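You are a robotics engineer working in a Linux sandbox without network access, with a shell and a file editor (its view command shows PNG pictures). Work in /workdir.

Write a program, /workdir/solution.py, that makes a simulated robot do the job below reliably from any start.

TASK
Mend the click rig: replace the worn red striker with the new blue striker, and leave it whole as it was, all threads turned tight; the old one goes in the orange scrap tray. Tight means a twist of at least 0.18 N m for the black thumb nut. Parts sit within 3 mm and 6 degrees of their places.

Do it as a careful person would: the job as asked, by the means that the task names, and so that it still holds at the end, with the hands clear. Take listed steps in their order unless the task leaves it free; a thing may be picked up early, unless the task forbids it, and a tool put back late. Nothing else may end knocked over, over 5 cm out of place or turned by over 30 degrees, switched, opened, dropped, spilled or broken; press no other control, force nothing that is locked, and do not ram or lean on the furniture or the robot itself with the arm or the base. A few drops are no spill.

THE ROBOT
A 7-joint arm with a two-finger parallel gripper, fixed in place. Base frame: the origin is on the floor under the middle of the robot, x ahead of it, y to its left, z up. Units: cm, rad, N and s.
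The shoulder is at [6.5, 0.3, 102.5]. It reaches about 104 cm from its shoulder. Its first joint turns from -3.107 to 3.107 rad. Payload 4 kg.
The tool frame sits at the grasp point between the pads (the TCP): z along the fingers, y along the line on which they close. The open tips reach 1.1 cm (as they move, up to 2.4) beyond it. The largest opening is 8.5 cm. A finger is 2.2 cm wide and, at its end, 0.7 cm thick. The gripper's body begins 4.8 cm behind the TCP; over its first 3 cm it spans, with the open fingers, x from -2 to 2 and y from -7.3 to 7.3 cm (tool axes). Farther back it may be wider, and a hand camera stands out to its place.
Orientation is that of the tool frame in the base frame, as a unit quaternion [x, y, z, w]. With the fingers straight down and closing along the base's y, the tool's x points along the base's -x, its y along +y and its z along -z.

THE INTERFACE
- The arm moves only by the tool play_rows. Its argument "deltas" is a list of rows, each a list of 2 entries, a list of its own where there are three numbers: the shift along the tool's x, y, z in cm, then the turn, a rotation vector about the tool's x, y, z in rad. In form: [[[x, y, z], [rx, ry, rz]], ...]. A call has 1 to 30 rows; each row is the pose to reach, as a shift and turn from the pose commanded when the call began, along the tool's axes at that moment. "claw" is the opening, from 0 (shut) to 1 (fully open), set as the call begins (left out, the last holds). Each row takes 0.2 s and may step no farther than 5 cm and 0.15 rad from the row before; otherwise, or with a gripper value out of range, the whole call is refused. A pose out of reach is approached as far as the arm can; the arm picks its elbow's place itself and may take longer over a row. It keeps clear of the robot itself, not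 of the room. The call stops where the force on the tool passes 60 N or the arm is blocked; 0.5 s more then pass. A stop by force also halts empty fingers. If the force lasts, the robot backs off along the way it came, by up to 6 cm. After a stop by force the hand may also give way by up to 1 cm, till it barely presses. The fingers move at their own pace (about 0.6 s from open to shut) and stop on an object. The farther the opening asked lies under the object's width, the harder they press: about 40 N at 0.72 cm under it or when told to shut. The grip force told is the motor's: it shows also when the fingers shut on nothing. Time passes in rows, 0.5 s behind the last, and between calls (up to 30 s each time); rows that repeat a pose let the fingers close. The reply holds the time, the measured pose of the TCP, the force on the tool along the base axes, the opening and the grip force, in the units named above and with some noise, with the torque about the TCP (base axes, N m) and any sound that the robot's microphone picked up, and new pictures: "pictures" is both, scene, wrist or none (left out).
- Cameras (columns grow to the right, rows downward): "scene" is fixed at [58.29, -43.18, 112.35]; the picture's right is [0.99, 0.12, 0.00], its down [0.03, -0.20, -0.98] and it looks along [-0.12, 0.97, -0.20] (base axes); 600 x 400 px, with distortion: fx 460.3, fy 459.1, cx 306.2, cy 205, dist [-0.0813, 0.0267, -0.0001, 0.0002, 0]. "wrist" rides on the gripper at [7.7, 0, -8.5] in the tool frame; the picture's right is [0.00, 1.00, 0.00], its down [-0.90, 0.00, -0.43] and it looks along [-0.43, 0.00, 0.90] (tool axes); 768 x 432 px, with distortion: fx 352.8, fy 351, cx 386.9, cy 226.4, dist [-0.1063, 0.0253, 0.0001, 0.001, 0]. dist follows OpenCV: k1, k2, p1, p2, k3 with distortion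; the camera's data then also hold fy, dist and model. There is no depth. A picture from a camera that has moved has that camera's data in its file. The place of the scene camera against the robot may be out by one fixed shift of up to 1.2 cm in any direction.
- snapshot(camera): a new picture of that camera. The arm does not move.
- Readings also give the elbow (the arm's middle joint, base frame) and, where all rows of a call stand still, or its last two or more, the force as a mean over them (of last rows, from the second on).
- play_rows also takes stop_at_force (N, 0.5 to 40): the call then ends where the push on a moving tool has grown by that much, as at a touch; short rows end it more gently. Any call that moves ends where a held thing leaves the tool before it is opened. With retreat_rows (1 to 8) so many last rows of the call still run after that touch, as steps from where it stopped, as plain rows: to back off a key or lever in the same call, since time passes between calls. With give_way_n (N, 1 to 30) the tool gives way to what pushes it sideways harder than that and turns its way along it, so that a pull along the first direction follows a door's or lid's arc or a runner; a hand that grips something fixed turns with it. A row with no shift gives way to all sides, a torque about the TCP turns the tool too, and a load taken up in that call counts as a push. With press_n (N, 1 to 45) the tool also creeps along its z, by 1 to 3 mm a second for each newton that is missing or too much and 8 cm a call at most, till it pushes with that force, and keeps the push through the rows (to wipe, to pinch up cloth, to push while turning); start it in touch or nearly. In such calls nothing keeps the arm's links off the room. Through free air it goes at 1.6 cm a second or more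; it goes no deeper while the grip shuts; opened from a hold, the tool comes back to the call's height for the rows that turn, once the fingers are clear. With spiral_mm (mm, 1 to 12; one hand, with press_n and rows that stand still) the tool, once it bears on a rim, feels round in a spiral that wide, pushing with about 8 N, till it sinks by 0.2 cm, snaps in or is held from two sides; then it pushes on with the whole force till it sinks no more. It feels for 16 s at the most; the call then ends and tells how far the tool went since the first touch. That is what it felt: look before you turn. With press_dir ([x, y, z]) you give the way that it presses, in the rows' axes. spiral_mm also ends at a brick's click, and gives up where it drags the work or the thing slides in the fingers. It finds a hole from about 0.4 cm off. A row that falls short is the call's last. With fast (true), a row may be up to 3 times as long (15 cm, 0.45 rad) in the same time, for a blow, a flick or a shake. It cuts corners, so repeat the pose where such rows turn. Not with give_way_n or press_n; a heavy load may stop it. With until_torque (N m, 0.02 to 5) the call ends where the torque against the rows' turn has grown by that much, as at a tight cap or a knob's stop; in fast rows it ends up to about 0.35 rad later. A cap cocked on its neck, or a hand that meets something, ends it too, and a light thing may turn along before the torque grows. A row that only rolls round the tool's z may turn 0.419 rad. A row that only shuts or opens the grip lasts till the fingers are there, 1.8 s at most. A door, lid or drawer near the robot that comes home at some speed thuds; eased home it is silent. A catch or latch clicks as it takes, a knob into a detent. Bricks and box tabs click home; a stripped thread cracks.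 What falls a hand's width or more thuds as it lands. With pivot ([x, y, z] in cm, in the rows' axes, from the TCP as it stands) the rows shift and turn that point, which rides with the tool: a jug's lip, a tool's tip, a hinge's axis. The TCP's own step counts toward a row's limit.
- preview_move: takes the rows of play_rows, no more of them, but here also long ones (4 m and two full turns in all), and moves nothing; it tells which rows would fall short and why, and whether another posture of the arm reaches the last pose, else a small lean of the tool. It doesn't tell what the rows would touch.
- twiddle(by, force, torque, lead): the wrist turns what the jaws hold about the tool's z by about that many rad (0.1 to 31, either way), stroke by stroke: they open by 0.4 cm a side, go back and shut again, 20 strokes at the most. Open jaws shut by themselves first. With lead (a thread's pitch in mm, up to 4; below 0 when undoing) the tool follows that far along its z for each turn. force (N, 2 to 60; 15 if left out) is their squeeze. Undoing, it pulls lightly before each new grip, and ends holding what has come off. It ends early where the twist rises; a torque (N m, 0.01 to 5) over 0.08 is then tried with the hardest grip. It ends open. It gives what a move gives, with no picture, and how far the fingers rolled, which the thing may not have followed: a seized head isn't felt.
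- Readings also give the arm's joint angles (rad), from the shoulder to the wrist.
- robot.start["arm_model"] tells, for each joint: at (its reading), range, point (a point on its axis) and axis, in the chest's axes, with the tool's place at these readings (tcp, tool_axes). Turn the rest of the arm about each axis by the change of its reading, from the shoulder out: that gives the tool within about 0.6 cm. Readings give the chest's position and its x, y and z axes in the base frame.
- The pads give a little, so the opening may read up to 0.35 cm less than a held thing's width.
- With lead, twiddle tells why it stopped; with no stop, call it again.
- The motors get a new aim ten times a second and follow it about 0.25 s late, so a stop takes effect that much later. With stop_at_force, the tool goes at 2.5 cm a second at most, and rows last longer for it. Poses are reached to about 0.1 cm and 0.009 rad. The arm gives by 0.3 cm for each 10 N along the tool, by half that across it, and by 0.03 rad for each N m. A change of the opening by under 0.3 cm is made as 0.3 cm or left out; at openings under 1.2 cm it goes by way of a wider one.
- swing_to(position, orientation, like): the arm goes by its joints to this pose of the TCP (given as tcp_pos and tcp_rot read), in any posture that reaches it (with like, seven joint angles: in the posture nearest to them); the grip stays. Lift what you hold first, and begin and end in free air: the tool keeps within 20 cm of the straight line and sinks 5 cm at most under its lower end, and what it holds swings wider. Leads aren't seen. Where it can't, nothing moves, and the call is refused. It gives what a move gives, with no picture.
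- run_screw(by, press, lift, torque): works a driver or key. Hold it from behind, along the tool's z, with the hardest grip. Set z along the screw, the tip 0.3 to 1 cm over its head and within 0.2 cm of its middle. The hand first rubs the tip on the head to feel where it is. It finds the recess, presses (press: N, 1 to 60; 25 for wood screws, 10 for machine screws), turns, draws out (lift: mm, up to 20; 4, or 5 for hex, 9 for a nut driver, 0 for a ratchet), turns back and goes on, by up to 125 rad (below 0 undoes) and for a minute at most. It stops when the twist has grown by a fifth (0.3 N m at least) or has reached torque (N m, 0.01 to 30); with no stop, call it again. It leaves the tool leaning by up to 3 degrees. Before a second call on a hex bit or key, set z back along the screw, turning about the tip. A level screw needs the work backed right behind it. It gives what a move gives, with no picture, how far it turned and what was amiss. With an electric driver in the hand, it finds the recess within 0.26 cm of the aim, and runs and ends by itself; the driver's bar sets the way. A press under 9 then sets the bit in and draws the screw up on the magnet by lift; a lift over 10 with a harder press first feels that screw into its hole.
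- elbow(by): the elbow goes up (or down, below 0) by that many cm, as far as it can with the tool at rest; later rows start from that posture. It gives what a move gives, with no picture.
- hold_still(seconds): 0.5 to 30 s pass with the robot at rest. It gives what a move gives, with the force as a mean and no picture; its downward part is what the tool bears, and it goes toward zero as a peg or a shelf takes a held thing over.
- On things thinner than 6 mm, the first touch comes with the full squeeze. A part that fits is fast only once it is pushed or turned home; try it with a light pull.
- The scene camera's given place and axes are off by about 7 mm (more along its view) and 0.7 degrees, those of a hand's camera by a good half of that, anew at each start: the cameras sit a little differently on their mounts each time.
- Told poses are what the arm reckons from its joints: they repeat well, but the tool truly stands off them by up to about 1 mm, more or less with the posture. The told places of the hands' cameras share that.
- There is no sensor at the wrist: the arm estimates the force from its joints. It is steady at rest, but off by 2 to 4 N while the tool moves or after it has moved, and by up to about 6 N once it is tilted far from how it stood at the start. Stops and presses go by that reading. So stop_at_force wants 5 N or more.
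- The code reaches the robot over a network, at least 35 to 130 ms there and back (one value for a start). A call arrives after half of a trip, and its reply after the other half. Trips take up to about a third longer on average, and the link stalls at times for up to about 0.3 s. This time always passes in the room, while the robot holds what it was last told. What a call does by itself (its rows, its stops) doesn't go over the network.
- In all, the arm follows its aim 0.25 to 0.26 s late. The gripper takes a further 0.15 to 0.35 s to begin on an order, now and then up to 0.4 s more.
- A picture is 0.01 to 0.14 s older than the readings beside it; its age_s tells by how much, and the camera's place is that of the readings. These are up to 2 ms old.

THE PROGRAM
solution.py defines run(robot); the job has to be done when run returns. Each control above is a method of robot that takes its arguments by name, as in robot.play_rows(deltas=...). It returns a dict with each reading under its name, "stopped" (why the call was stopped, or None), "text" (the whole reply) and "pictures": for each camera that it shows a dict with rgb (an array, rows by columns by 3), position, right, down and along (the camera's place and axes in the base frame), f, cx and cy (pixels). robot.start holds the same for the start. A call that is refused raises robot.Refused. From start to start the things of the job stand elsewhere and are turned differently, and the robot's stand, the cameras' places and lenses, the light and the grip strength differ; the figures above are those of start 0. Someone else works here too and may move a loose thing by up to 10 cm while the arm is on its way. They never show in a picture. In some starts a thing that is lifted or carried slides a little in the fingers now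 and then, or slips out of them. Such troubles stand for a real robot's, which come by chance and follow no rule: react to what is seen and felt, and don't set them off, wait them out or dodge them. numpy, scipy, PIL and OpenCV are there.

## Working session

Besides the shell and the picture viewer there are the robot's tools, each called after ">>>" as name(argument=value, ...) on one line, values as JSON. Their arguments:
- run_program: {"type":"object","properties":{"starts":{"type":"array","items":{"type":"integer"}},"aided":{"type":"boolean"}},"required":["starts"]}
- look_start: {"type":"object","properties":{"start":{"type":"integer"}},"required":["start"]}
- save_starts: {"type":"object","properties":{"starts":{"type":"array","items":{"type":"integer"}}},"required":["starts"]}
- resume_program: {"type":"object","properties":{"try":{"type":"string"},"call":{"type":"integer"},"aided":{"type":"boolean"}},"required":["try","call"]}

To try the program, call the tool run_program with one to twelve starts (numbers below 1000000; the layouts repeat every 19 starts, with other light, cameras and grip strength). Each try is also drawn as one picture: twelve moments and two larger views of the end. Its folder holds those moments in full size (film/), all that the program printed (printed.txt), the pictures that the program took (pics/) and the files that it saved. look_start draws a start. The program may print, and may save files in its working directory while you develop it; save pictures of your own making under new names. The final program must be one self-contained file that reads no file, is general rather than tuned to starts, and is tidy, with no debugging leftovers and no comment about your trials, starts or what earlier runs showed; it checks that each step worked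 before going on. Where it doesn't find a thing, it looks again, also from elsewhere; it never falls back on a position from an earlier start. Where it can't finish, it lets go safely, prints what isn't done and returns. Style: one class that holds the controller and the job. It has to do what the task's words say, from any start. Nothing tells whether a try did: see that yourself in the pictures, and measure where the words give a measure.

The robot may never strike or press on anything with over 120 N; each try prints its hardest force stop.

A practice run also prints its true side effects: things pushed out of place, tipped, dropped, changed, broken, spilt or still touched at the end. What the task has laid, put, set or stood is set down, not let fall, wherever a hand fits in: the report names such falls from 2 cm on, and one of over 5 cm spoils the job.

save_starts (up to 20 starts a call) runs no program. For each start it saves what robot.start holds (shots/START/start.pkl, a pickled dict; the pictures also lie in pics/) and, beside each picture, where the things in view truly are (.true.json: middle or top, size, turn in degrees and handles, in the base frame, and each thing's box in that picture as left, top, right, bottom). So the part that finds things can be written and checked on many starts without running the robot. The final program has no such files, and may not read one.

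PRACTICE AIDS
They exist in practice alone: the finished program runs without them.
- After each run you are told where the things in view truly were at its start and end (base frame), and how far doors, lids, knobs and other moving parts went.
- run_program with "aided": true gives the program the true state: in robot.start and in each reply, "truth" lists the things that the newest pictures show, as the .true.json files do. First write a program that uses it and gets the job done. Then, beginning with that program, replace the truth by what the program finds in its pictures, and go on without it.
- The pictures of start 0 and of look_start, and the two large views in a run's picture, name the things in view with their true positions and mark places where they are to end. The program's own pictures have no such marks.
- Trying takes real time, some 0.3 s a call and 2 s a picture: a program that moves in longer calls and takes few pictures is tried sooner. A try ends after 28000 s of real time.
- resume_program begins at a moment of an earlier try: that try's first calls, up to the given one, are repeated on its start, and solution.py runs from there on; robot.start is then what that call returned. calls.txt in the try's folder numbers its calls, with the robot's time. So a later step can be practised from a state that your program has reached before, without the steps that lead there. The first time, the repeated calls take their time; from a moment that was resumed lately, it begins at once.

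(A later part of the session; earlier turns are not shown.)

```bash
cd /workdir; cut -c1-220 runs/005_start1/printed.txt | head -70; python3 -c "
import pickle
L=pickle.load(open('runs/005_start1/log.pkl','rb'))
for i,(n,r) in enumerate(L): print(i,n,r.get('joint angles'),r.get(\"joints allow a turn about the tool's z of\"))
print(L[26][1]['text'])
"
```

```text
[1] go: t=119.0 loc=[-8.72  0.01 96.99] eul=[ -80.824    0.059 -179.306] F=[ 0.1  0.5 -0.3] T=[-0.03, -0.04, -0.05] w=4.16 ff=0.1 stop=None
      black thumb nut [-8.8  0.  90.8] 100.0 0
      black thumb nut [ 8.8 -0.  90.4] -90.0 0
[2] go: t=120.7 loc=[-12.02 -12.02  97.95] eul=[ -89.886   -0.229 -179.771] F=[0.6 1.8 0.4] T=[0.14, 0.33, -0.01] w=4.16 ff=0.1 stop=None
[3] go: t=122.7 loc=[-12.15 -11.97  78.82] eul=[ -90.       0.115 -180.   ] F=[-0.5  0.7 -0.1] T=[0.02, -0.03, 0.02] w=4.16 ff=0.1 stop=None
[4] go: t=124.9 loc=[-12.01 -11.96  77.32] eul=[ -90.       0.115 -179.885] F=[ 0.3 -0.1  0.7] T=[0.02, -0.06, 0.14] w=4.16 ff=0.0 stop=None
       ["joints allow a turn about the tool's z of: [6.283, -0.873]"]
      black thumb nut [-8.8  0.  90.8] 100.0 0
      black thumb nut [ 8.8 -0.  90.4] -90.0 0
[5] claw: t=126.1 loc=[-11.97 -11.96  77.33] eul=[-89.999  -0.229 179.656] F=[ 0.4 -0.1  0.5] T=[0.07, 0.0, 0.06] w=4.48 ff=0.1 stop=None
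      black thumb nut [-8.8  0.  90.8] 100.0 0
      black thumb nut [ 8.8 -0.  90.4] -90.0 0
[6] go: t=127.1 loc=[-12.04 -12.03  81.84] eul=[ -90.       0.229 -179.885] F=[ 0.4  0.9 -0.3] T=[0.07, 0.06, -0.16] w=4.48 ff=0.1 stop=None
      black thumb nut [-8.8  0.  90.8] 100.0 0
      black thumb nut [ 8.8 -0.  90.4] -90.0 0
[7] go: t=128.9 loc=[-11.92 -12.01  98.01] eul=[ -89.885    0.344 -179.885] F=[ 1.4  1.5 -0.6] T=[0.24, 0.11, -0.23] w=4.48 ff=0.1 stop=None
[8] go: t=130.5 loc=[-8.77  0.04 94.85] eul=[-89.885  -0.229 179.656] F=[-0.6  0.7 -0.1] T=[-0.19, 0.07, 0.01] w=4.48 ff=0.0 stop=None
[9] go: t=131.2 loc=[-8.91  0.   97.03] eul=[ -90.459   -0.228 -179.77 ] F=[-0.2  0.9 -1.3] T=[-0.01, 0.07, -0.02] w=4.48 ff=0.0 stop=None
[10] go: t=133.8 loc=[ 8.78  0.04 97.03] eul=[ -90.       0.    -179.885] F=[ 0.1  1.1 -0.5] T=[-0.01, 0.23, -0.02] w=4.48 ff=0.1 stop=None
[11] go: t=135.6 loc=[ 8.95  0.02 92.38] eul=[ -90.       0.    -179.885] F=[ 0.2  1.  -0.8] T=[0.1, 0.24, 0.06] w=4.48 ff=0.1 stop=None
[12]   fine: t=136.3 loc=[ 8.67 -0.02 92.32] eul=[ -90.       0.    -179.885] F=[ 1.6  0.9 -1. ] T=[0.2, 0.03, -0.02] w=4.48 ff=0.0 stop=None
[13]   fine: t=137.1 loc=[ 8.83 -0.01 92.37] eul=[-90.001   0.229 179.656] F=[ 1.   0.4 -0.6] T=[0.24, 0.02, -0.07] w=4.48 ff=0.1 stop=None
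real 41.36679697036743
[14] twiddle: t=209.8 loc=[ 8.81 -0.06 92.61] eul=[-110.035    0.193 -179.569] F=[ 1.6  1.5 -0.2] T=[0.22, 0.12, -0.2] w=4.16 ff=0.1 stop=None
       ['mean force: [1.57, -1.69, -0.1]', 'fingers rolled: -12.217', 'strokes: 5']
[15] twiddle: t=280.4 loc=[ 8.87 -0.01 92.91] eul=[-120.161    0.434  179.408] F=[ 1.2 -0.1 -0.8] T=[0.17, 0.02, -0.1] w=4.16 ff=0.1 stop=None
       ['mean force: [-0.19, -1.13, -0.66]', 'fingers rolled: -12.392', 'strokes: 5']
[16] twiddle: t=351.9 loc=[ 8.84 -0.02 93.18] eul=[-120.158    0.021  179.638] F=[0.4 0.8 0.2] T=[0.14, 0.04, -0.08] w=4.16 ff=0.0 stop=None
       ['mean force: [0.73, -0.38, 0.07]', 'fingers rolled: -12.566', 'strokes: 5']
[17] twiddle: t=371.0 loc=[ 8.8  -0.07 93.74] eul=[-120.158   -0.06   179.779] F=[ 0.3  0.2 -1.4] T=[0.07, -0.08, -0.17] w=2.81 ff=40.1 stop=it has come off its thread and is still held
       ['fingers rolled: -3.142', 'strokes: 2', 'stopped: it has come off its thread and is still held']
real 581.3204476833344
[18] go: t=371.9 loc=[ 8.82  0.03 96.98] eul=[-120.158   -0.06   179.779] F=[ 0.   0.1 -0.6] T=[-0.03, -0.12, -0.14] w=2.81 ff=39.8 stop=None
      black thumb nut [-8.8  0.  90.8] 100.0 0
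      black thumb nut [ 8.8  0.1 94.9] 58.0 0
[19] go: t=373.7 loc=[ 12.05 -11.99  98.1 ] eul=[ -89.771   -0.    -179.771] F=[ 0.1  1.2 -1.1] T=[0.09, 0.05, -0.08] w=2.81 ff=39.7 stop=None
[20] go: t=375.8 loc=[ 11.87 -12.06  78.65] eul=[-89.885  -0.114 179.771] F=[-0.2  0.5  0.4] T=[0.08, -0.1, 0.15] w=2.81 ff=39.5 stop=None
[21] go: t=377.9 loc=[ 11.99 -11.96  77.85] eul=[-90.229  -0.    179.885] F=[0.5 0.5 0.6] T=[0.22, 0.1, 0.18] w=2.81 ff=39.9 stop=stopped in row 7: the force on the tool changed by as much as was asked; the commanded pos
       ["joints allow a turn about the tool's z of: [6.283, -0.175]", "stopped in row 7: the force on the tool changed by as much as was asked; the commanded pose now lies on the row's line, as far along as the tool got"
      black thumb nut [-8.8  0.  90.8] 100.0 0
      black thumb nut [ 12.  -11.9  75.8] 88.0 0
[22] claw: t=379.5 loc=[ 11.99 -11.96  77.85] eul=[-90.229  -0.    179.885] F=[0.8 0.5 0.6] T=[0.22, 0.1, 0.19] w=4.48 ff=0.0 stop=None
      black thumb nut [-8.8  0.  90.8] 100.0 0
      black thumb nut [ 12.  -11.9  75.8] 88.0 0
[23] go: t=380.5 loc=[ 12.03 -12.04  81.83] eul=[-90.229  -0.    179.885] F=[-0.2  0.4 -2. ] T=[-0.02, 0.18, -0.14] w=4.48 ff=0.1 stop=None
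      black thumb nut [-8.8  0.  90.8] 100.0 0
      black thumb nut [ 12.  -11.9  75.8] 88.0 0
[24] go: t=382.4 loc=[ 11.86 -12.    98.  ] eul=[ -89.656    0.115 -180.   ] F=[ 0.9 -0.  -0.7] T=[0.15, -0.02, -0.2] w=4.48 ff=0.1 stop=None
[25] go: t=384.1 loc=[ 8.83 -0.01 94.91] eul=[ -90.229   -0.114 -179.885] F=[ 0.6 -0.5  0.3] T=[0.05, -0.12, 0.03] w=4.48 ff=0.1 stop=None
[26] go: t=385.5 loc=[ 8.08 -0.12 95.2 ] eul=[-82.433  -0.114 179.992] F=[-0.1  1.6 -0.2] T=[0.04, 0.16, -0.03] w=4.48 ff=0.0 stop=None
[27] go: t=386.3 loc=[ 8.08 -0.24 95.26] eul=[ -82.547   -0.122 -179.893] F=[ 0.   1.9 -0.1] T=[0.12, 0.3, -0.04] w=4.48 ff=0.1 stop=None
[28]   fine: t=387.0 loc=[ 8.01 -0.34 95.13] eul=[ -82.547   -0.122 -179.893] F=[-0.1  1.4 -0.4] T=[0.02, 0.12, 0.01] w=4.48 ff=0.1 stop=None
[29]   fine: t=387.8 loc=[ 7.97 -0.41 95.14] eul=[ -81.976   -0.122 -179.894] F=[ 0.   1.4 -0.6] T=[0.09, 0.04, 0.01] w=4.48 ff=0.0 stop=None
Traceback (most recent call last):
  File "solution.py", line 99, in run
    s.go(s.W(0, 0, 91), s.O(0), stop_at_force=5, step=0.2, verbose=True)
    ~~~~^^^^^^^^^^^^^^^^^^^^^^^^^^^^^^^^^^^^^^^^^^^^^^^^^^^^^^^^^^^^^^^^
  File "solution.py", line 33, in go
    assert len(rows) <= 30, len(rows)
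           ^^^^^^^^^^^^^^^
AssertionError: 45
0 start [-0.773, 0.733, -0.929, 1.494, 0.62, 1.223, 3.056] None
1 go [-0.803, 0.714, -1.018, 1.415, 0.623, 1.347, 3.063] [6.283, -0.349]
2 go [-1.131, 0.534, -1.295, 1.801, 0.548, 1.237, 2.82] [6.283, -0.873]
3 go [-0.867, 0.803, -0.909, 2.072, 0.962, 0.764, 2.477] [6.283, -0.873]
4 go [-0.845, 0.827, -0.871, 2.08, 1.007, 0.73, 2.445] [6.283, -0.873]
5 claw [-0.852, 0.834, -0.876, 2.073, 0.995, 0.74, 2.461] [6.283, -0.873]
6 go [-0.915, 0.75, -0.979, 2.051, 0.88, 0.827, 2.546] [6.283, -0.873]
7 go [-1.14, 0.525, -1.292, 1.805, 0.539, 1.225, 2.834] [6.283, -0.873]
8 go [-0.834, 0.78, -1.086, 1.443, 0.689, 1.335, 2.852] [6.283, -0.524]
9 go [-0.827, 0.75, -1.094, 1.41, 0.67, 1.382, 2.857] [6.283, -0.524]
10 go [-1.058, 1.112, -1.55, 1.108, 1.148, 1.754, 3.056] [6.283, 0.0]
11 go [-1.082, 1.164, -1.511, 1.194, 1.171, 1.667, 3.021] [6.283, 0.0]
12   fine [-1.08, 1.162, -1.511, 1.201, 1.169, 1.665, 3.014] [6.283, 0.0]
13   fine [-1.087, 1.164, -1.515, 1.199, 1.168, 1.66, 3.021] [6.283, 0.0]
14 twiddle [-0.979, 0.88, -0.922, 1.204, 0.686, 1.361, 2.906] None
15 twiddle [-0.904, 0.805, -0.695, 1.204, 0.49, 1.292, 2.852] None
16 twiddle [-0.871, 0.787, -0.627, 1.194, 0.442, 1.293, 2.885] None
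17 twiddle [-0.866, 0.78, -0.62, 1.183, 0.433, 1.307, 2.89] None
18 go [-0.859, 0.757, -0.628, 1.115, 0.419, 1.393, 2.908] [6.283, -0.349]
19 go [-1.393, 1.082, -1.689, 1.407, 1.103, 1.751, 3.058] [6.283, 0.0]
20 go [-1.41, 1.353, -1.485, 1.653, 1.356, 1.47, 2.922] [6.283, -0.175]
21 go [-1.407, 1.361, -1.468, 1.655, 1.367, 1.454, 2.913] [6.283, -0.175]
22 claw [-1.407, 1.361, -1.468, 1.655, 1.367, 1.454, 2.913] [6.283, -0.175]
23 go [-1.412, 1.293, -1.508, 1.632, 1.295, 1.492, 2.939] [6.283, -0.175]
24 go [-1.395, 1.075, -1.679, 1.412, 1.091, 1.738, 3.061] [6.283, 0.0]
25 go [-1.068, 1.138, -1.539, 1.148, 1.162, 1.719, 3.035] [6.283, 0.0]
26 go [-1.002, 1.377, -2.012, 1.169, 1.557, 2.051, 3.06] [6.109, 0.0]
27 go [-1.005, 1.377, -2.011, 1.176, 1.553, 2.051, 3.056] [6.109, 0.0]
28   fine [-1.007, 1.379, -2.011, 1.182, 1.552, 2.049, 3.051] [6.109, 0.0]
29   fine [-1.009, 1.379, -2.011, 1.187, 1.55, 2.049, 3.056] [6.109, 0.0]
time: 385.5
tcp_pos: [53.88, -29.58, 95.2]
tcp_rot: [-0.066, 0.998, 0.0, -0.001]
force: [1.6, 0.1, -0.2]
torque: [0.04, 0.16, -0.03]
width: 4.48
finger_force: 0.0
joint angles: [-1.002, 1.377, -2.012, 1.169, 1.557, 2.051, 3.06]
elbow: [26.99, -35.5, 111.1]
out of reach, approached as far as the arm can: row 2 (row 2: joint 6, 7 at its end (1 is at the shoulder); short by 0.8 cm and 0.122 rad)
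joints allow a turn about the tool's z of: [6.109, 0.0]
chest position: [-0.01, 0.01, 102.48]
chest axes: [[1.0, 0.0, 0.0], [0.0, 1.0, 0.0], [0.0, 0.0, 1.0]]
```

```bash
cd /workdir; cat > dev/base.py <<'EOF'
import numpy as np, cv2, pickle, time
from scipy.spatial.transform import Rotation as Rot
from scipy.optimize import least_squares
np.set_printoptions(precision=3, suppress=True, linewidth=160)

class Dev:
    def __init__(s, robot, model=None):
        s.robot = robot; s.n = 0; s.log = []
        s.model = robot.start.get('arm_model', model)
        s.take(robot.start, 'start'); s.sync(); s.t0 = time.time()
    def sync(s): s.cp, s.cR = s.p.copy(), s.R.copy()
    def take(s, r, name=''):
        s.r = r
        s.p = np.array(r['tcp_pos'], float); s.R = Rot.from_quat(r['tcp_rot']).as_matrix()
        s.q = np.array(r['joint angles'])
        s.log.append((name, r))
        return r
    def show(s, name):
        r = s.r
        loc = s.Q.T @ (s.p - s.o)
        e = s.Q.T @ (s.p - s.cp); a = s.Q.T @ Rot.from_matrix(s.R @ s.cR.T).as_rotvec() * 1000
        yaw = Rot.from_matrix(s.Q.T @ s.R).as_euler('ZYX', degrees=True)[0]
        F = s.Q.T @ np.array(r.get('mean force', r['force']))
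        print(f"[{len(s.log)-1}] {name}: t={r['time']} {loc.round(2)} yaw={yaw:.1f} e={e.round(2)} a={a.round(0)} F={F.round(1)} Tz={r['torque'][2]} w={r['width']} ff={r['finger_force']} q357={s.q[[2,4,6]].round(2)} {(r['stopped'] or '')[:70]}")
    def frame(s, o, yaw):
        s.o = np.array([o[0], o[1], 0.]); s.Q = Rot.from_euler('z', yaw, degrees=True).as_matrix()
    def W(s, x, y, z): return s.o + s.Q @ np.array([x, y, z], float)
    def O(s, yaw, tilt=0):
        return s.Q @ Rot.from_euler('z', yaw, degrees=True).as_matrix() @ np.diag([1., -1, -1]) @ Rot.from_euler('y', tilt, degrees=True).as_matrix()
    def fk(s, q):
        m = s.model; p = np.array(m['tcp'], float); R = np.array(m['tool_axes'], float).T
        for j in range(6, -1, -1):
            a = np.array(m['axis'][j]); c = np.array(m['point'][j])
            T = Rot.from_rotvec(a / np.linalg.norm(a) * (q[j] - m['at'][j])).as_matrix()
            p = c + T @ (p - c); R = T @ R
        return p + np.array(s.r['chest position']), R
    def ik(s, p, R):
        az = np.arctan2(p[1], p[0] - 6)
        j7 = (np.arctan2(R[1, 0], R[0, 0]) - az + np.pi) % (2 * np.pi) - np.pi
        q0 = np.array([az, 0.6, 0, 1.3, 0, 1.2, j7])
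        def res(q):
            a, B = s.fk(q)
            return np.r_[a - p, 30 * Rot.from_matrix(B @ R.T).as_rotvec(), q[2] * 3]
        return least_squares(res, q0).x
    def swing(s, p, R):
        q = s.ik(p, R); print('ik', q)
        r = s.take(s.robot.swing_to(position=p.tolist(), orientation=Rot.from_matrix(R).as_quat().tolist(), like=q.tolist()), 'swing')
        s.cp, s.cR = p.copy(), R.copy(); s.show('swing'); print(s.q)
    def play(s, rows, name, verbose=False, **kw):
        r = s.take(s.robot.play_rows(deltas=[[list(map(float, a)), list(map(float, b))] for a, b in rows], **kw), name)
        s.cp = s.cp + s.cR @ np.array(rows[-1][0]); s.cR = s.cR @ Rot.from_rotvec(rows[-1][1]).as_matrix()
        s.show(name)
        if r['stopped'] or 'press_n' in kw or 'give_way_n' in kw or 'out of reach' in r['text']: s.sync(); verbose = True
        if verbose: s.extra()
        return r
    def go(s, p, R=None, step=3., name='go', hold=0, **kw):
        R = s.cR if R is None else R
        d = s.cR.T @ (p - s.cp); rv = Rot.from_matrix(s.cR.T @ R).as_rotvec()
        n = int(min(30 - hold, max(1, np.ceil(np.linalg.norm(d) / step), np.ceil(np.linalg.norm(rv) / 0.14))))
        rows = [(d * k / n, rv * k / n) for k in range(1, n + 1)]
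        return s.play(rows + rows[-1:] * hold, name, **kw)
    def rel(s, d, n=1, rv=(0, 0, 0), name='rel', hold=0, **kw):
        d = np.array(d, float); rv = np.array(rv, float)
        rows = [(d * k / n, rv * k / n) for k in range(1, n + 1)]
        return s.play(rows + rows[-1:] * hold, name, **kw)
    def roll(s, a, dz=0, **kw):
        return s.rel((0, 0, dz), n=int(np.ceil(abs(a) / 0.41)), rv=(0, 0, a), name='roll', **kw)
    def claw(s, w, pic=None):
        kw = {'pictures': pic} if pic else {}
        return s.rel((0, 0, 0), claw=w / 8.5, name='claw', **kw)
    def call(s, fn, **kw):
        r = s.take(getattr(s.robot, fn)(**kw), fn); s.show(fn); s.extra()
        if fn != 'hold_still': s.sync()
        return r
    def extra(s):
        std = ('time', 'tcp_pos', 'tcp_rot', 'force', 'mean force', 'torque', 'width', 'finger_force', 'elbow', 'chest position', 'chest axes', 'joint angles', "joints allow a turn about the tool's z of")
        print('      ', [l for l in s.r['text'].split('\n') if l.split(':')[0] not in std])
    def snap(s, cam='wrist'):
        r = s.robot.snapshot(camera=cam); s.r = {**s.r, **r}; s.log.append(('snap', s.r)); return r
    def save(s):
        print('real', time.time() - s.t0)
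        pickle.dump(s.log, open('log.pkl', 'wb'))
    def truth(s, key=''):
        for t in s.r.get('truth', []):
            if key not in t['name']: continue
            c = t.get('centre', t.get('top'))
            print('     ', t['name'], s.Q.T @ (np.array(c) - s.o), t.get('yaw'), t.get('tilt'))
    def autoframe(s):
        b = [t for t in s.r['truth'] if 'clamp bar' in t['name']][0]
        s.frame(b['centre'], b['yaw'])
EOF
cat > dev/e4.py <<'EOF'
def run(robot):
    s = Dev(robot)
    try:
        s.autoframe()
        s.swing(s.W(0, 0, 104), s.O(0))
        for tgt in [(-8.8, 0, 97), (8.8, -10, 95)]:
            s.go(s.W(*tgt), s.O(0))
            for k in range(3): s.rel((0, 0, 0))
            s.go(s.W(*tgt) - [0, 0, 1], step=0.3)
            s.rel((0, 0, 0))
            s.go(s.W(*tgt) - [0, 0, 2], step=0.3, hold=3)
            for d in [0.05, 0.05, 0.05, -0.05, -0.05, -0.05]:
                s.rel((d, 0, 0))
        s.roll(-s.q[6] * -1 + 2.7)
        s.roll(-5.4)
        s.roll(2.7)
        s.claw(3); s.claw(0); s.claw(4)
    finally:
        s.save()
EOF
cat dev/base.py dev/e4.py > solution.py
```

```text
(no output)
```

>>> run_program(starts=[1,4,17], aided=true)

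```text
start 1: the program ran to its end; ended at 45 s after 33 calls; force stops 0; side effects: none; picture: runs/006_start1/film.png
truly, at the start (base frame, cm): new blue striker middle [58.0, -43.5, 79.0], turned -90.0 degrees; blue striker middle [54.0, -23.1, 82.4], turned -90.0 degrees; orange buffer middle [54.0, -19.9, 85.5], turned -90.0 degrees; orange buffer middle [54.0, -23.1, 85.5], turned -90.0 degrees; white coil block middle [54.0, -21.5, 87.7], turned -90.0 degrees; yellow clamp bar middle [54.0, -21.5, 89.3], turned -90.0 degrees; black thumb nut middle [54.0, -12.7, 90.4], turned -90.0 degrees; black thumb nut middle [54.0, -30.3, 90.4], turned -90.0 degrees; worn red striker middle [54.0, -19.9, 82.4], turned -90.0 degrees; orange scrap tray top [58.0, 4.5, 75.4], turned -90.0 degrees; right mouse button middle [55.7, -19.7, 78.9], turned to -0.0 degrees (shut 0.0, open 1.0)
truly, at the end (base frame, cm): new blue striker middle [58.0, -43.5, 79.0], turned -90.0 degrees; blue striker middle [54.0, -23.1, 82.4], turned -90.0 degrees; orange buffer middle [54.0, -23.1, 85.5], turned -90.0 degrees; white coil block middle [54.0, -21.5, 87.7], turned -90.0 degrees; yellow clamp bar middle [54.0, -21.5, 89.3], turned -90.0 degrees; black thumb nut middle [54.0, -12.7, 90.4], turned -90.0 degrees; black thumb nut middle [54.0, -30.3, 90.4], turned -90.0 degrees; worn red striker middle [54.0, -19.9, 82.4], turned -90.0 degrees; orange scrap tray top [58.0, 4.5, 75.4], turned -90.0 degrees; left mouse button middle [55.7, -23.3, 78.9], turned to -0.0 degrees (shut 0.0, open 1.0); right mouse button middle [55.7, -19.7, 78.9], turned to -0.0 degrees (shut 0.0, open 1.0); frosted light guide middle [59.4, -21.5, 79.0], turned -90.0 degrees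; finished mouse middle [58.3, -21.5, 78.1], turned -90.0 degrees; white palm cover middle [62.2, -21.5, 78.6], turned -90.0 degrees; leaflet middle [81.3, -30.0, 88.3], turned -99.0 degrees; orange scrap tray middle [58.0, 4.5, 76.2], turned -90.0 degrees
truly, parts that move: right mouse button turns from 0 (shut) to 1 (open) degrees: -0 at the start, -0 to -0 on the way, -0 at the end; left mouse button turns from 0 (shut) to 1 (open) degrees: -0 at the start, -0 to -0 on the way, -0 at the end
7  0.9] Tz=-0.01 w=8.53 ff=0.1 q357=[ 0.03 -0.01 -0.89] 
[18] rel: t=22.5 [  8.75 -10.04  95.03] yaw=-0.3 e=[-0.05 -0.04  0.03] a=[-3.  0. -6.] F=[-0.9  1.7  0.8] Tz=0.0 w=8.53 ff=0.0 q357=[ 0.03 -0.01 -0.89] 
[19] go: t=23.9 [  8.78 -10.02  94.01] yaw=-0.3 e=[-0.02 -0.02  0.01] a=[-3.  0. -6.] F=[0.4 0.2 1.2] Tz=0.12 w=8.53 ff=0.1 q357=[ 0.03 -0.01 -0.89] 
[20] rel: t=24.7 [  8.79 -10.02  94.05] yaw=-0.3 e=[-0.01 -0.02  0.05] a=[ 0.  0. -6.] F=[0.3 0.3 1.3] Tz=0.14 w=8.53 ff=0.0 q357=[ 0.03 -0.01 -0.89] 
[21] go: t=26.6 [ 8.83 -9.97 93.  ] yaw=-0.3 e=[0.03 0.03 0.  ] a=[-3.  0. -6.] F=[-1.   0.5  1.3] Tz=0.14 w=8.53 ff=0.1 q357=[ 0.03 -0.02 -0.89] 
[22] rel: t=27.4 [ 8.83 -9.96 93.01] yaw=-0.3 e=[-0.02  0.04  0.01] a=[ 0.  0. -6.] F=[-1.   0.5  1.4] Tz=0.11 w=8.53 ff=0.1 q357=[ 0.03 -0.02 -0.89] 
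[23] rel: t=28.2 [  8.91 -10.04  92.98] yaw=-0.3 e=[ 0.01 -0.04 -0.02] a=[-3.  0. -6.] F=[-0.7  0.9  0.8] Tz=0.08 w=8.53 ff=0.0 q357=[ 0.03 -0.02 -0.88] 
[24] rel: t=29.0 [ 8.96 -9.96 92.99] yaw=-0.3 e=[ 0.01  0.04 -0.01] a=[-3.  0. -6.] F=[-0.2  0.7  0.6] Tz=0.07 w=8.53 ff=0.0 q357=[ 0.03 -0.02 -0.88] 
[25] rel: t=29.7 [ 8.96 -9.96 92.99] yaw=-0.3 e=[ 0.06  0.04 -0.01] a=[-3.  0. -6.] F=[-0.2  0.8  0.7] Tz=0.04 w=8.53 ff=0.0 q357=[ 0.03 -0.02 -0.88] 
[26] rel: t=30.5 [ 8.82 -9.98 93.02] yaw=-0.3 e=[-0.03  0.02  0.02] a=[ 0.  0. -6.] F=[0.4 0.8 0.4] Tz=-0.08 w=8.53 ff=0.1 q357=[ 0.03 -0.02 -0.89] 
[27] rel: t=31.3 [ 8.82 -9.98 93.01] yaw=-0.3 e=[0.02 0.02 0.01] a=[-3.  0. -6.] F=[0.5 0.8 0.5] Tz=-0.08 w=8.53 ff=0.1 q357=[ 0.03 -0.02 -0.89] 
[28] roll: t=33.3 [ 8.8  -9.9  93.02] yaw=-104.1 e=[-0.    0.1   0.02] a=[ 0.  0. -5.] F=[-0.3  0.6 -0.4] Tz=-0.05 w=8.53 ff=0.1 q357=[ 1.46 -0.92 -1.94] 
[29] roll: t=38.2 [ 8.83 -9.95 93.04] yaw=-154.2 e=[0.03 0.05 0.04] a=[ 3. -2.  5.] F=[-0.3  1.2  0.2] Tz=-0.1 w=8.53 ff=0.1 q357=[-1.38  0.94  1.94] 
[30] roll: t=40.8 [ 8.76 -9.91 93.  ] yaw=50.7 e=[-0.04  0.09  0.  ] a=[ 2. -1. -1.] F=[-0.2  0.7 -0.2] Tz=-0.05 w=8.53 ff=0.1 q357=[ 0.71 -0.41  0.34] 
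[31] claw: t=42.2 [ 8.79 -9.99 92.97] yaw=51.0 e=[-0.01  0.01 -0.03] a=[ 2. -1.  3.] F=[-0.2  0.3  0.1] Tz=-0.06 w=2.97 ff=0.1 q357=[ 0.7  -0.41  0.35] 
[32] claw: t=43.5 [ 8.79 -9.99 92.98] yaw=51.0 e=[-0.01  0.01 -0.02] a=[ 2. -1.  3.] F=[-0.1  0.1  0.2] Tz=-0.06 w=0.0 ff=31.5 q357=[ 0.7  -0.41  0.35] 
[33] claw: t=44.9 [ 8.79 -9.99 92.97] yaw=51.0 e=[-0.01  0.01 -0.03] a=[ 2. -1.  3.] F=[-0.1  0.1  0.2] Tz=-0.06 w=4.0 ff=0.0 q357=[ 0.7  -0.41  0.35] 
real 68.52327609062195

start 4: the program ran to its end; ended at 52 s after 33 calls; force stops 0; side effects: none; picture: runs/006_start4/film.png
truly, at the start (base frame, cm): new blue striker middle [48.5, 63.0, 79.0], turned 0.0 degrees; blue striker middle [28.1, 59.0, 82.4], turned 0.0 degrees; orange buffer middle [24.9, 59.0, 85.5], turned 0.0 degrees; orange buffer middle [28.1, 59.0, 85.5], turned 0.0 degrees; white coil block middle [26.5, 59.0, 87.7], turned 0.0 degrees; yellow clamp bar middle [26.5, 59.0, 89.3], turned 0.0 degrees; black thumb nut middle [17.7, 59.0, 90.4], turned 0.0 degrees; black thumb nut middle [35.3, 59.0, 90.4], turned 0.0 degrees; worn red striker middle [24.9, 59.0, 82.4], turned 0.0 degrees; orange scrap tray top [0.5, 63.0, 75.4], turned 0.0 degrees
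truly, at the end (base frame, cm): new blue striker middle [48.5, 63.0, 79.0], turned 0.0 degrees; blue striker middle [28.1, 59.0, 82.4], turned 0.0 degrees; orange buffer middle [24.9, 59.0, 85.5], turned 0.0 degrees; white coil block middle [26.5, 59.0, 87.7], turned 0.0 degrees; yellow clamp bar middle [26.5, 59.0, 89.3], turned 0.0 degrees; black thumb nut middle [17.7, 59.0, 90.4], turned 0.0 degrees; black thumb nut middle [35.3, 59.0, 90.4], turned 0.0 degrees; worn red striker middle [24.9, 59.0, 82.4], turned 0.0 degrees; orange scrap tray top [0.5, 63.0, 75.4], turned 0.0 degrees; left mouse button middle [28.3, 60.7, 78.9], turned to -0.0 degrees (shut 0.0, open 1.0); right mouse button middle [24.7, 60.7, 78.9], turned to -0.0 degrees (shut 0.0, open 1.0); frosted light guide middle [26.5, 64.4, 79.0], turned 0.0 degrees; finished mouse middle [26.5, 63.3, 78.1], turned 0.0 degrees; white palm cover middle [26.5, 67.2, 78.6], turned 0.0 degrees; orange scrap tray middle [0.5, 63.0, 76.2], turned 0.0 degrees
truly, parts that move: yellow speed button slides from 0 (shut) to 1 (open) mm: -0 at the start, -0 to -0 on the way, -0 at the end; right mouse button turns from 0 (shut) to 1 (open) degrees: -0 at the start, -0 to -0 on the way, -0 at the end; left mouse button turns from 0 (shut) to 1 (open) degrees: -0 at the start, -0 to -0 on the way, -0 at the end
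2.] F=[-0.7  0.4  0.1] Tz=-0.04 w=8.51 ff=0.0 q357=[ 0.01 -0.   -1.03] 
[18] rel: t=29.1 [ 8.79 -9.99 94.99] yaw=0.1 e=[-0.01  0.01 -0.01] a=[0. 2. 2.] F=[-0.7  0.4  0.1] Tz=-0.04 w=8.51 ff=0.0 q357=[ 0.01 -0.   -1.03] 
[19] go: t=30.5 [  8.76 -10.01  93.98] yaw=0.1 e=[-0.04 -0.01 -0.02] a=[-2.  2.  2.] F=[0.3 0.6 0.1] Tz=0.0 w=8.51 ff=0.1 q357=[ 0.01 -0.   -1.03] 
[20] rel: t=31.3 [  8.77 -10.    94.03] yaw=0.1 e=[-0.03  0.    0.03] a=[0. 2. 2.] F=[0.3 0.5 0.2] Tz=0.0 w=8.51 ff=0.1 q357=[ 0.01 -0.   -1.03] 
[21] go: t=33.3 [ 8.78 -9.96 93.  ] yaw=0.1 e=[-0.02  0.04  0.  ] a=[0. 2. 2.] F=[-0.3  1.2  1. ] Tz=0.13 w=8.51 ff=0.0 q357=[ 0.01 -0.   -1.03] 
[22] rel: t=34.1 [  8.86 -10.04  92.99] yaw=0.0 e=[ 0.01 -0.04 -0.01] a=[0. 2. 0.] F=[-0.2  1.2  0.2] Tz=-0.01 w=8.51 ff=0.1 q357=[ 0.01 -0.   -1.02] 
[23] rel: t=34.9 [ 8.93 -9.99 93.02] yaw=-0.0 e=[0.03 0.01 0.02] a=[-2.  2.  0.] F=[-0.4  0.9 -0.3] Tz=-0.16 w=8.51 ff=0.1 q357=[ 0.01 -0.   -1.02] 
[24] rel: t=35.7 [ 8.92 -9.98 93.02] yaw=0.1 e=[-0.03  0.02  0.02] a=[0. 2. 2.] F=[-0.3  0.9  0. ] Tz=-0.15 w=8.51 ff=0.0 q357=[ 0.01 -0.   -1.02] 
[25] rel: t=36.5 [ 8.92 -9.98 93.03] yaw=0.1 e=[0.02 0.02 0.03] a=[0. 2. 2.] F=[-0.4  0.9 -0.2] Tz=-0.15 w=8.51 ff=0.1 q357=[ 0.01 -0.   -1.02] 
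[26] rel: t=37.4 [  8.83 -10.05  93.04] yaw=0.1 e=[-0.02 -0.05  0.04] a=[0. 2. 2.] F=[-0.1  0.3  0.2] Tz=-0.08 w=8.51 ff=0.1 q357=[ 0.01 -0.   -1.02] 
[27] rel: t=38.2 [  8.84 -10.05  93.04] yaw=0.1 e=[ 0.04 -0.05  0.04] a=[0. 2. 2.] F=[0.  0.3 0.1] Tz=-0.1 w=8.51 ff=0.3 q357=[ 0.01 -0.   -1.02] 
[28] roll: t=40.0 [  8.78 -10.    93.05] yaw=-96.1 e=[-0.02  0.    0.05] a=[ 4.  1. -2.] F=[-1.3 -0.2  0. ] Tz=-0.03 w=8.51 ff=0.0 q357=[ 1.25 -0.9  -2.13] 
[29] roll: t=45.2 [  8.9  -10.04  93.02] yaw=-146.2 e=[ 0.1  -0.04  0.02] a=[ 2. -1.  7.] F=[-0.6 -0.7  0.5] Tz=-0.03 w=8.51 ff=0.1 q357=[-1.26  0.96  2.12] 
[30] roll: t=47.9 [ 8.76 -9.92 93.03] yaw=58.6 e=[-0.04  0.08  0.03] a=[ 0. -4. -3.] F=[-0.3  1.  -0.5] Tz=-0.13 w=8.51 ff=0.0 q357=[ 0.81 -0.56  0.37] 
[31] claw: t=49.3 [ 8.78 -9.93 93.03] yaw=58.6 e=[-0.02  0.07  0.03] a=[ 0. -4. -3.] F=[-0.3  1.  -0.4] Tz=-0.12 w=2.96 ff=0.1 q357=[ 0.81 -0.56  0.37] 
[32] claw: t=50.5 [ 8.78 -9.93 93.03] yaw=58.6 e=[-0.02  0.07  0.03] a=[ 0. -4. -3.] F=[-0.3  1.1 -0.4] Tz=-0.13 w=0.0 ff=32.1 q357=[ 0.81 -0.56  0.37] 
[33] claw: t=51.7 [ 8.78 -9.93 93.03] yaw=58.6 e=[-0.02  0.07  0.03] a=[ 0. -4. -3.] F=[-0.3  1.1 -0.4] Tz=-0.16 w=4.01 ff=0.0 q357=[ 0.81 -0.56  0.37] 
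real 79.4139404296875

start 17: the program ran to its end; ended at 50 s after 33 calls; force stops 0; side effects: none; picture: runs/006_start17/film.png
truly, at the start (base frame, cm): new blue striker middle [82.4, 13.8, 79.0], turned -45.0 degrees; blue striker middle [65.1, 25.4, 82.4], turned -45.0 degrees; orange buffer middle [62.9, 27.6, 85.5], turned -45.0 degrees; orange buffer middle [65.1, 25.4, 85.5], turned -45.0 degrees; white coil block middle [64.0, 26.5, 87.7], turned -45.0 degrees; yellow clamp bar middle [64.0, 26.5, 89.3], turned -45.0 degrees; black thumb nut middle [57.8, 32.7, 90.4], turned -45.0 degrees; black thumb nut middle [70.2, 20.3, 90.4], turned -45.0 degrees; worn red striker middle [62.9, 27.6, 82.4], turned -45.0 degrees; orange scrap tray top [48.4, 47.7, 75.4], turned -45.0 degrees
truly, at the end (base frame, cm): new blue striker middle [82.4, 13.8, 79.0], turned -45.0 degrees; blue striker middle [65.1, 25.4, 82.4], turned -45.0 degrees; orange buffer middle [62.9, 27.6, 85.5], turned -45.0 degrees; orange buffer middle [65.1, 25.4, 85.5], turned -45.0 degrees; white coil block middle [64.0, 26.5, 87.7], turned -45.0 degrees; yellow clamp bar middle [64.0, 26.5, 89.3], turned -45.0 degrees; black thumb nut middle [57.8, 32.7, 90.4], turned -45.0 degrees; black thumb nut middle [70.2, 20.3, 90.4], turned -45.0 degrees; worn red striker middle [62.9, 27.6, 82.4], turned -45.0 degrees; orange scrap tray top [48.4, 47.7, 75.4], turned -45.0 degrees; left mouse button middle [66.5, 26.4, 78.9], turned to -0.0 degrees (shut 0.0, open 1.0); right mouse button middle [63.9, 29.0, 78.9], turned to -0.0 degrees (shut 0.0, open 1.0); frosted light guide middle [67.8, 30.3, 79.0], turned -45.0 degrees; finished mouse middle [67.1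, 29.6, 78.1], turned -45.0 degrees; white palm cover middle [69.8, 32.3, 78.6], turned -45.0 degrees; orange scrap tray middle [48.4, 47.7, 76.2], turned -45.0 degrees
truly, parts that move: left mouse button turns from 0 (shut) to 1 (open) degrees: -0 at the start, -0 to -0 on the way, -0 at the end; right mouse button turns from 0 (shut) to 1 (open) degrees: -0 at the start, -0 to -0 on the way, -0 at the end
 ff=0.1 q357=[ 0.01 -0.01 -1.01] 
[18] rel: t=27.8 [ 8.8  -9.97 95.02] yaw=-0.0 e=[-0.    0.03  0.02] a=[-2. -1. -0.] F=[-2.5  1.   0.7] Tz=0.01 w=8.52 ff=0.1 q357=[ 0.01 -0.01 -1.01] 
[19] go: t=29.1 [ 8.78 -9.94 93.95] yaw=-0.0 e=[-0.02  0.06 -0.05] a=[-2. -1. -0.] F=[-1.7  0.3  0.6] Tz=-0.08 w=8.52 ff=0.0 q357=[ 0.01 -0.01 -1.01] 
[20] rel: t=29.9 [ 8.79 -9.93 93.99] yaw=-0.0 e=[-0.01  0.07 -0.01] a=[-2. -1. -0.] F=[-1.7  0.2  0.6] Tz=-0.07 w=8.52 ff=0.1 q357=[ 0.01 -0.01 -1.01] 
[21] go: t=31.9 [  8.82 -10.01  92.98] yaw=-0.0 e=[ 0.02 -0.01 -0.02] a=[-2. -1. -0.] F=[-2.1  1.3  1.1] Tz=-0.09 w=8.52 ff=0.1 q357=[ 0.01 -0.01 -1.01] 
[22] rel: t=32.6 [  8.82 -10.01  92.99] yaw=-0.0 e=[-0.03 -0.01 -0.01] a=[-2. -1. -0.] F=[-2.1  1.3  1.1] Tz=-0.09 w=8.52 ff=0.0 q357=[ 0.01 -0.01 -1.01] 
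[23] rel: t=33.4 [ 8.91 -9.97 93.  ] yaw=-0.0 e=[0.01 0.03 0.  ] a=[-2. -1. -0.] F=[-2.7  0.7  2.1] Tz=-0.18 w=8.52 ff=0.1 q357=[ 0.01 -0.01 -1.  ] 
[24] rel: t=34.1 [  8.94 -10.05  92.97] yaw=-0.0 e=[-0.01 -0.05 -0.03] a=[-2. -1. -0.] F=[-2.3  1.   1.5] Tz=-0.2 w=8.52 ff=0.0 q357=[ 0.01 -0.01 -1.  ] 
[25] rel: t=34.9 [ 8.89 -9.93 93.  ] yaw=-0.0 e=[-0.01  0.07  0.  ] a=[-2. -1. -0.] F=[-2.1  1.2  1.1] Tz=-0.38 w=8.52 ff=0.1 q357=[ 0.01 -0.01 -1.01] 
[26] rel: t=35.6 [ 8.9  -9.94 92.97] yaw=-0.0 e=[ 0.05  0.06 -0.03] a=[-2. -1. -0.] F=[-2.1  1.2  1.1] Tz=-0.38 w=8.52 ff=0.0 q357=[ 0.01 -0.01 -1.  ] 
[27] rel: t=36.4 [  8.79 -10.01  92.99] yaw=-0.0 e=[-0.01 -0.01 -0.01] a=[-2. -1. -0.] F=[-1.6  2.1  0.2] Tz=-0.17 w=8.52 ff=0.0 q357=[ 0.01 -0.01 -1.01] 
[28] roll: t=38.3 [ 8.74 -9.96 92.98] yaw=-97.1 e=[-0.06  0.04 -0.02] a=[-1. -2. -1.] F=[-1.3  0.5  0.8] Tz=-0.03 w=8.52 ff=0.1 q357=[ 1.24 -0.91 -2.16] 
[29] roll: t=43.5 [  8.83 -10.01  92.97] yaw=-147.4 e=[ 0.03 -0.01 -0.03] a=[-2. -4.  4.] F=[-1.9  0.5  1.2] Tz=-0.04 w=8.52 ff=0.0 q357=[-1.26  0.98  2.14] 
[30] roll: t=46.0 [  8.78 -10.05  93.06] yaw=57.5 e=[-0.02 -0.05  0.06] a=[ 4.  5. -3.] F=[-0.8 -0.2 -0.2] Tz=-0.19 w=8.52 ff=0.0 q357=[ 0.8  -0.58  0.36] 
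[31] claw: t=47.6 [ 8.84 -9.97 93.06] yaw=57.6 e=[0.04 0.03 0.06] a=[-2.  1. -1.] F=[-1.6 -0.1 -1. ] Tz=-0.16 w=2.95 ff=0.1 q357=[ 0.8  -0.57  0.36] 
[32] claw: t=48.9 [ 8.84 -9.97 93.06] yaw=57.6 e=[0.04 0.03 0.06] a=[-2.  1. -1.] F=[-1.5 -0.  -1.3] Tz=-0.16 w=0.0 ff=25.0 q357=[ 0.8  -0.57  0.36] 
[33] claw: t=50.1 [ 8.84 -9.97 93.06] yaw=57.6 e=[0.04 0.03 0.06] a=[-2.  1. -1.] F=[-1.5 -0.  -1.3] Tz=-0.17 w=4.01 ff=0.1 q357=[ 0.8  -0.57  0.36] 
real 74.72189211845398
```

```bash
cd /workdir; ls runs
```

```text
002_start1
003_start1
004_start1
005_start1
006_start1
006_start17
006_start4
```

```bash
cd /workdir; cat > dev/e5.py <<'EOF'
Y = 0
def lay(s, x, y, z, w, key):
    O = s.O(Y)
    s.swing(s.W(x, y, 99), O)
    s.go(s.W(x, y, z + 0.8), O, pictures='wrist')
    s.go(s.W(x, y, z - 0.4), O, stop_at_force=5, step=0.15); s.snap(); s.truth(key)
    at = s.p.copy()
    s.claw(w, 'wrist'); s.truth(key)
    s.go(s.W(x, y, z + 4), O, pictures='wrist', hold=1); s.truth(key)
    s.go(s.W(x, y, 99), O, pictures='wrist')
    return at

def fetch(s, at, w, wg, key):
    O = s.O(Y)
    s.swing(np.r_[at[:2], 99], O)
    s.go(at + [0, 0, 4], O, claw=w / 8.5, pictures='wrist', hold=1); s.truth(key)
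    s.go(at + [0, 0, 0.03], O, step=0.5, hold=2)
    s.claw(wg, 'wrist')
    s.go(np.r_[at[:2], 99], O, pictures='wrist'); s.truth(key)

def seat(s, x, y, z0, z1, key):
    O = s.O(Y)
    s.swing(s.W(x, y, 99), O)
    s.go(s.W(x, y, z0 + 3), O, pictures='wrist', hold=2)
    s.go(s.W(x, y, z0), O, step=0.5, pictures='both', hold=2); s.truth(key)
    r = s.go(s.W(x, y, z1 - 0.4), O, stop_at_force=6, step=0.2, pictures='both'); s.truth(key)
    if s.p[2] > z1 + 0.2:
        s.rel((0, 0, 0), hold=2, press_n=10, spiral_mm=4, pictures='both'); s.truth(key)
        if s.p[2] > z1 + 0.2:
            s.go(np.r_[s.p[:2], z1 - 0.4], stop_at_force=10, step=0.2, pictures='both'); s.truth(key)

def run(robot):
    s = Dev(robot)
    try:
        s.autoframe()
        s.swing(s.W(0, 0, 104), s.O(0)); s.snap()
        for yaw, x, y in [(0, 0, 0), (180, 0, 0), (90, 0, 0), (90, 0, -10)]:
            s.swing(s.W(x, y, 100), s.O(yaw)); s.rel((0, 0, 0), pictures='wrist')
        s.claw(4.4)
        nuts = []
        for x, py in [(-8.8, -13), (8.8, -20)]:
            s.swing(s.W(x, 0, 99), s.O(Y))
            s.go(s.W(x, 0, 95), s.O(Y), pictures='wrist', hold=1)
            s.go(s.W(x, 0, 92.35), s.O(Y), step=0.5, hold=2, pictures='wrist')
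            for k in range(6):
                r = s.call('twiddle', by=-31, lead=-1.25, force=30)
                if r['finger_force'] > 3: break
            s.go(s.cp + [0, 0, 2], step=0.5, pictures='wrist'); s.truth('nut')
            s.go(s.cp + [0, 0, 3.5])
            nuts.append(lay(s, 17, py, 77.85, 4.4, 'nut'))
        s.swing(s.W(1.5, 0, 99), s.O(0))
        s.go(s.W(1.5, 0, 95), s.O(0), pictures='wrist', hold=1)
        s.go(s.W(1.5, 0, 91), s.O(0), stop_at_force=5, step=0.2, claw=3.4 / 8.5)
        s.go(s.W(1.5, 0, 91.55), s.O(0), hold=2)
        s.claw(0, 'wrist')
        s.go(s.W(1.5, 0, 95), s.O(0), step=0.3, stop_at_force=10, pictures='both'); s.truth('bar')
        s.go(s.W(1.5, 0, 99), s.O(0))
        bar = lay(s, 1.5, -21, 77.5, 4.4, 'bar')
        s.swing(s.W(1.5, 0, 99), s.O(0))
        s.go(s.W(1.5, 0, 95), s.O(0), pictures='wrist', claw=0.6, hold=1)
        s.go(s.W(1.5, 0, 89.5), s.O(0), step=0.5, hold=2)
        s.claw(0, 'wrist')
        s.go(s.W(1.5, 0, 96), s.O(0), step=0.3, stop_at_force=10, pictures='both'); s.truth('block')
        s.go(s.W(1.5, 0, 99), s.O(0))
        block = lay(s, 1.5, -13, 78.1, 5.0, 'block')
        s.swing(s.W(-1.6, 0, 99), s.O(0))
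        s.go(s.W(-1.6, 0, 95), s.O(0), pictures='wrist', claw=0.4, hold=1)
        s.go(s.W(-1.6, 0, 90), s.O(0), pictures='both', hold=1)
        s.go(s.W(-1.6, 0, 87.45), s.O(0), step=0.5, hold=2)
        s.claw(1.25, 'both')
        s.go(s.W(-1.6, 0, 90), s.O(0), step=0.3, stop_at_force=15, pictures='both'); s.truth('buffer'); s.truth('striker')
        s.go(s.W(-1.6, 0, 99), s.O(0))
        buf = lay(s, -15, -17, 77.65, 3.4, 'buffer')
        s.swing(s.W(-1.6, 0, 99), s.O(0))
        s.go(s.W(-1.6, 0, 89), s.O(0), pictures='wrist', hold=1)
        s.go(s.W(-1.6, 0, 85.7), s.O(0), step=0.5, hold=2)
        s.claw(0, 'both')
        s.go(s.W(-1.6, 0, 90), s.O(0), step=0.3, stop_at_force=15, pictures='both'); s.truth('striker')
        s.go(s.W(-1.6, 0, 101), s.O(0), pictures='wrist')
        s.swing(s.W(-26, 4, 101), s.O(90)); s.snap(); s.truth('tray')
        tray = [np.array(t['top']) for t in s.r['truth'] if 'tray' in t['name'] and 'top' in t][0]
        s.go(np.r_[tray[:2], 101])
        s.go(np.r_[tray[:2], 84], pictures='both')
        s.go(np.r_[tray[:2], 81], stop_at_force=5, step=0.2, pictures='wrist')
        s.claw(4, 'both')
        s.go(np.r_[tray[:2], 99], pictures='wrist'); s.truth('striker')
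        s.swing(s.W(-1.6, 0, 99), s.O(0))
        s.go(s.W(-1.6, 0, 90), s.O(0), pictures='wrist', hold=1)
        s.go(s.W(-1.6, 0, 99), s.O(0))
        s.swing(s.W(-1.6, 2, 99), s.O(90))
        s.go(s.W(-1.6, -3, 90), s.O(90), pictures='wrist', hold=1)
        s.go(s.W(-1.6, -3, 99), s.O(90))
        fetch(s, s.W(22, 4, 82.27), 3.4, 0, 'striker')
        seat(s, -1.6, 0, 89, 85.7, 'striker')
        s.claw(3.4, 'wrist')
        s.go(s.W(-1.6, 0, 89), s.O(0), pictures='wrist', hold=1); s.truth('striker')
        s.go(s.W(-1.6, 0, 99), s.O(0))
        fetch(s, buf, 3.4, 1.25, 'buffer')
        seat(s, -1.6, 0, 89, 87.45, 'buffer')
        s.claw(3.4, 'wrist')
        s.go(s.W(-1.6, 0, 90), s.O(0), pictures='wrist', hold=1); s.truth('buffer')
        s.go(s.W(-1.6, 0, 99), s.O(0))
        fetch(s, block, 5.0, 0, 'block')
        seat(s, 1.5, 0, 95, 89.5, 'block')
        s.claw(5, 'wrist')
        s.go(s.W(1.5, 0, 99), s.O(0), pictures='wrist'); s.truth('block')
        fetch(s, bar, 4.4, 0, 'bar')
        seat(s, 1.5, 0, 94.3, 91.55, 'bar')
        s.claw(4.4, 'wrist')
        s.go(s.W(1.5, 0, 99), s.O(0), pictures='wrist'); s.truth('bar')
        for x, at in zip([-8.8, 8.8], nuts):
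            fetch(s, at, 4.4, 0, 'nut')
            s.swing(s.W(x, 0, 99), s.O(Y))
            s.go(s.W(x, 0, 97), pictures='wrist', hold=1)
            s.go(s.W(x, 0, 94.6), step=0.5, hold=2, pictures='wrist')
            s.go(s.W(x, 0, 92.5), stop_at_force=5, step=0.15, pictures='both'); s.truth('nut')
            for k in range(6):
                r = s.call('twiddle', by=31, lead=1.25, force=30, torque=0.3)
                s.snap(); s.truth('nut')
                if r['stopped']: break
            s.go(s.cp + [0, 0, 3], step=0.5, pictures='wrist'); s.truth('nut')
            s.go(s.cp + [0, 0, 4])
        s.swing(s.W(0, 0, 104), s.O(90)); s.snap(); s.truth()
    finally:
        s.save()
EOF
cat dev/base.py dev/e5.py > solution.py
```

```text
(no output)
```

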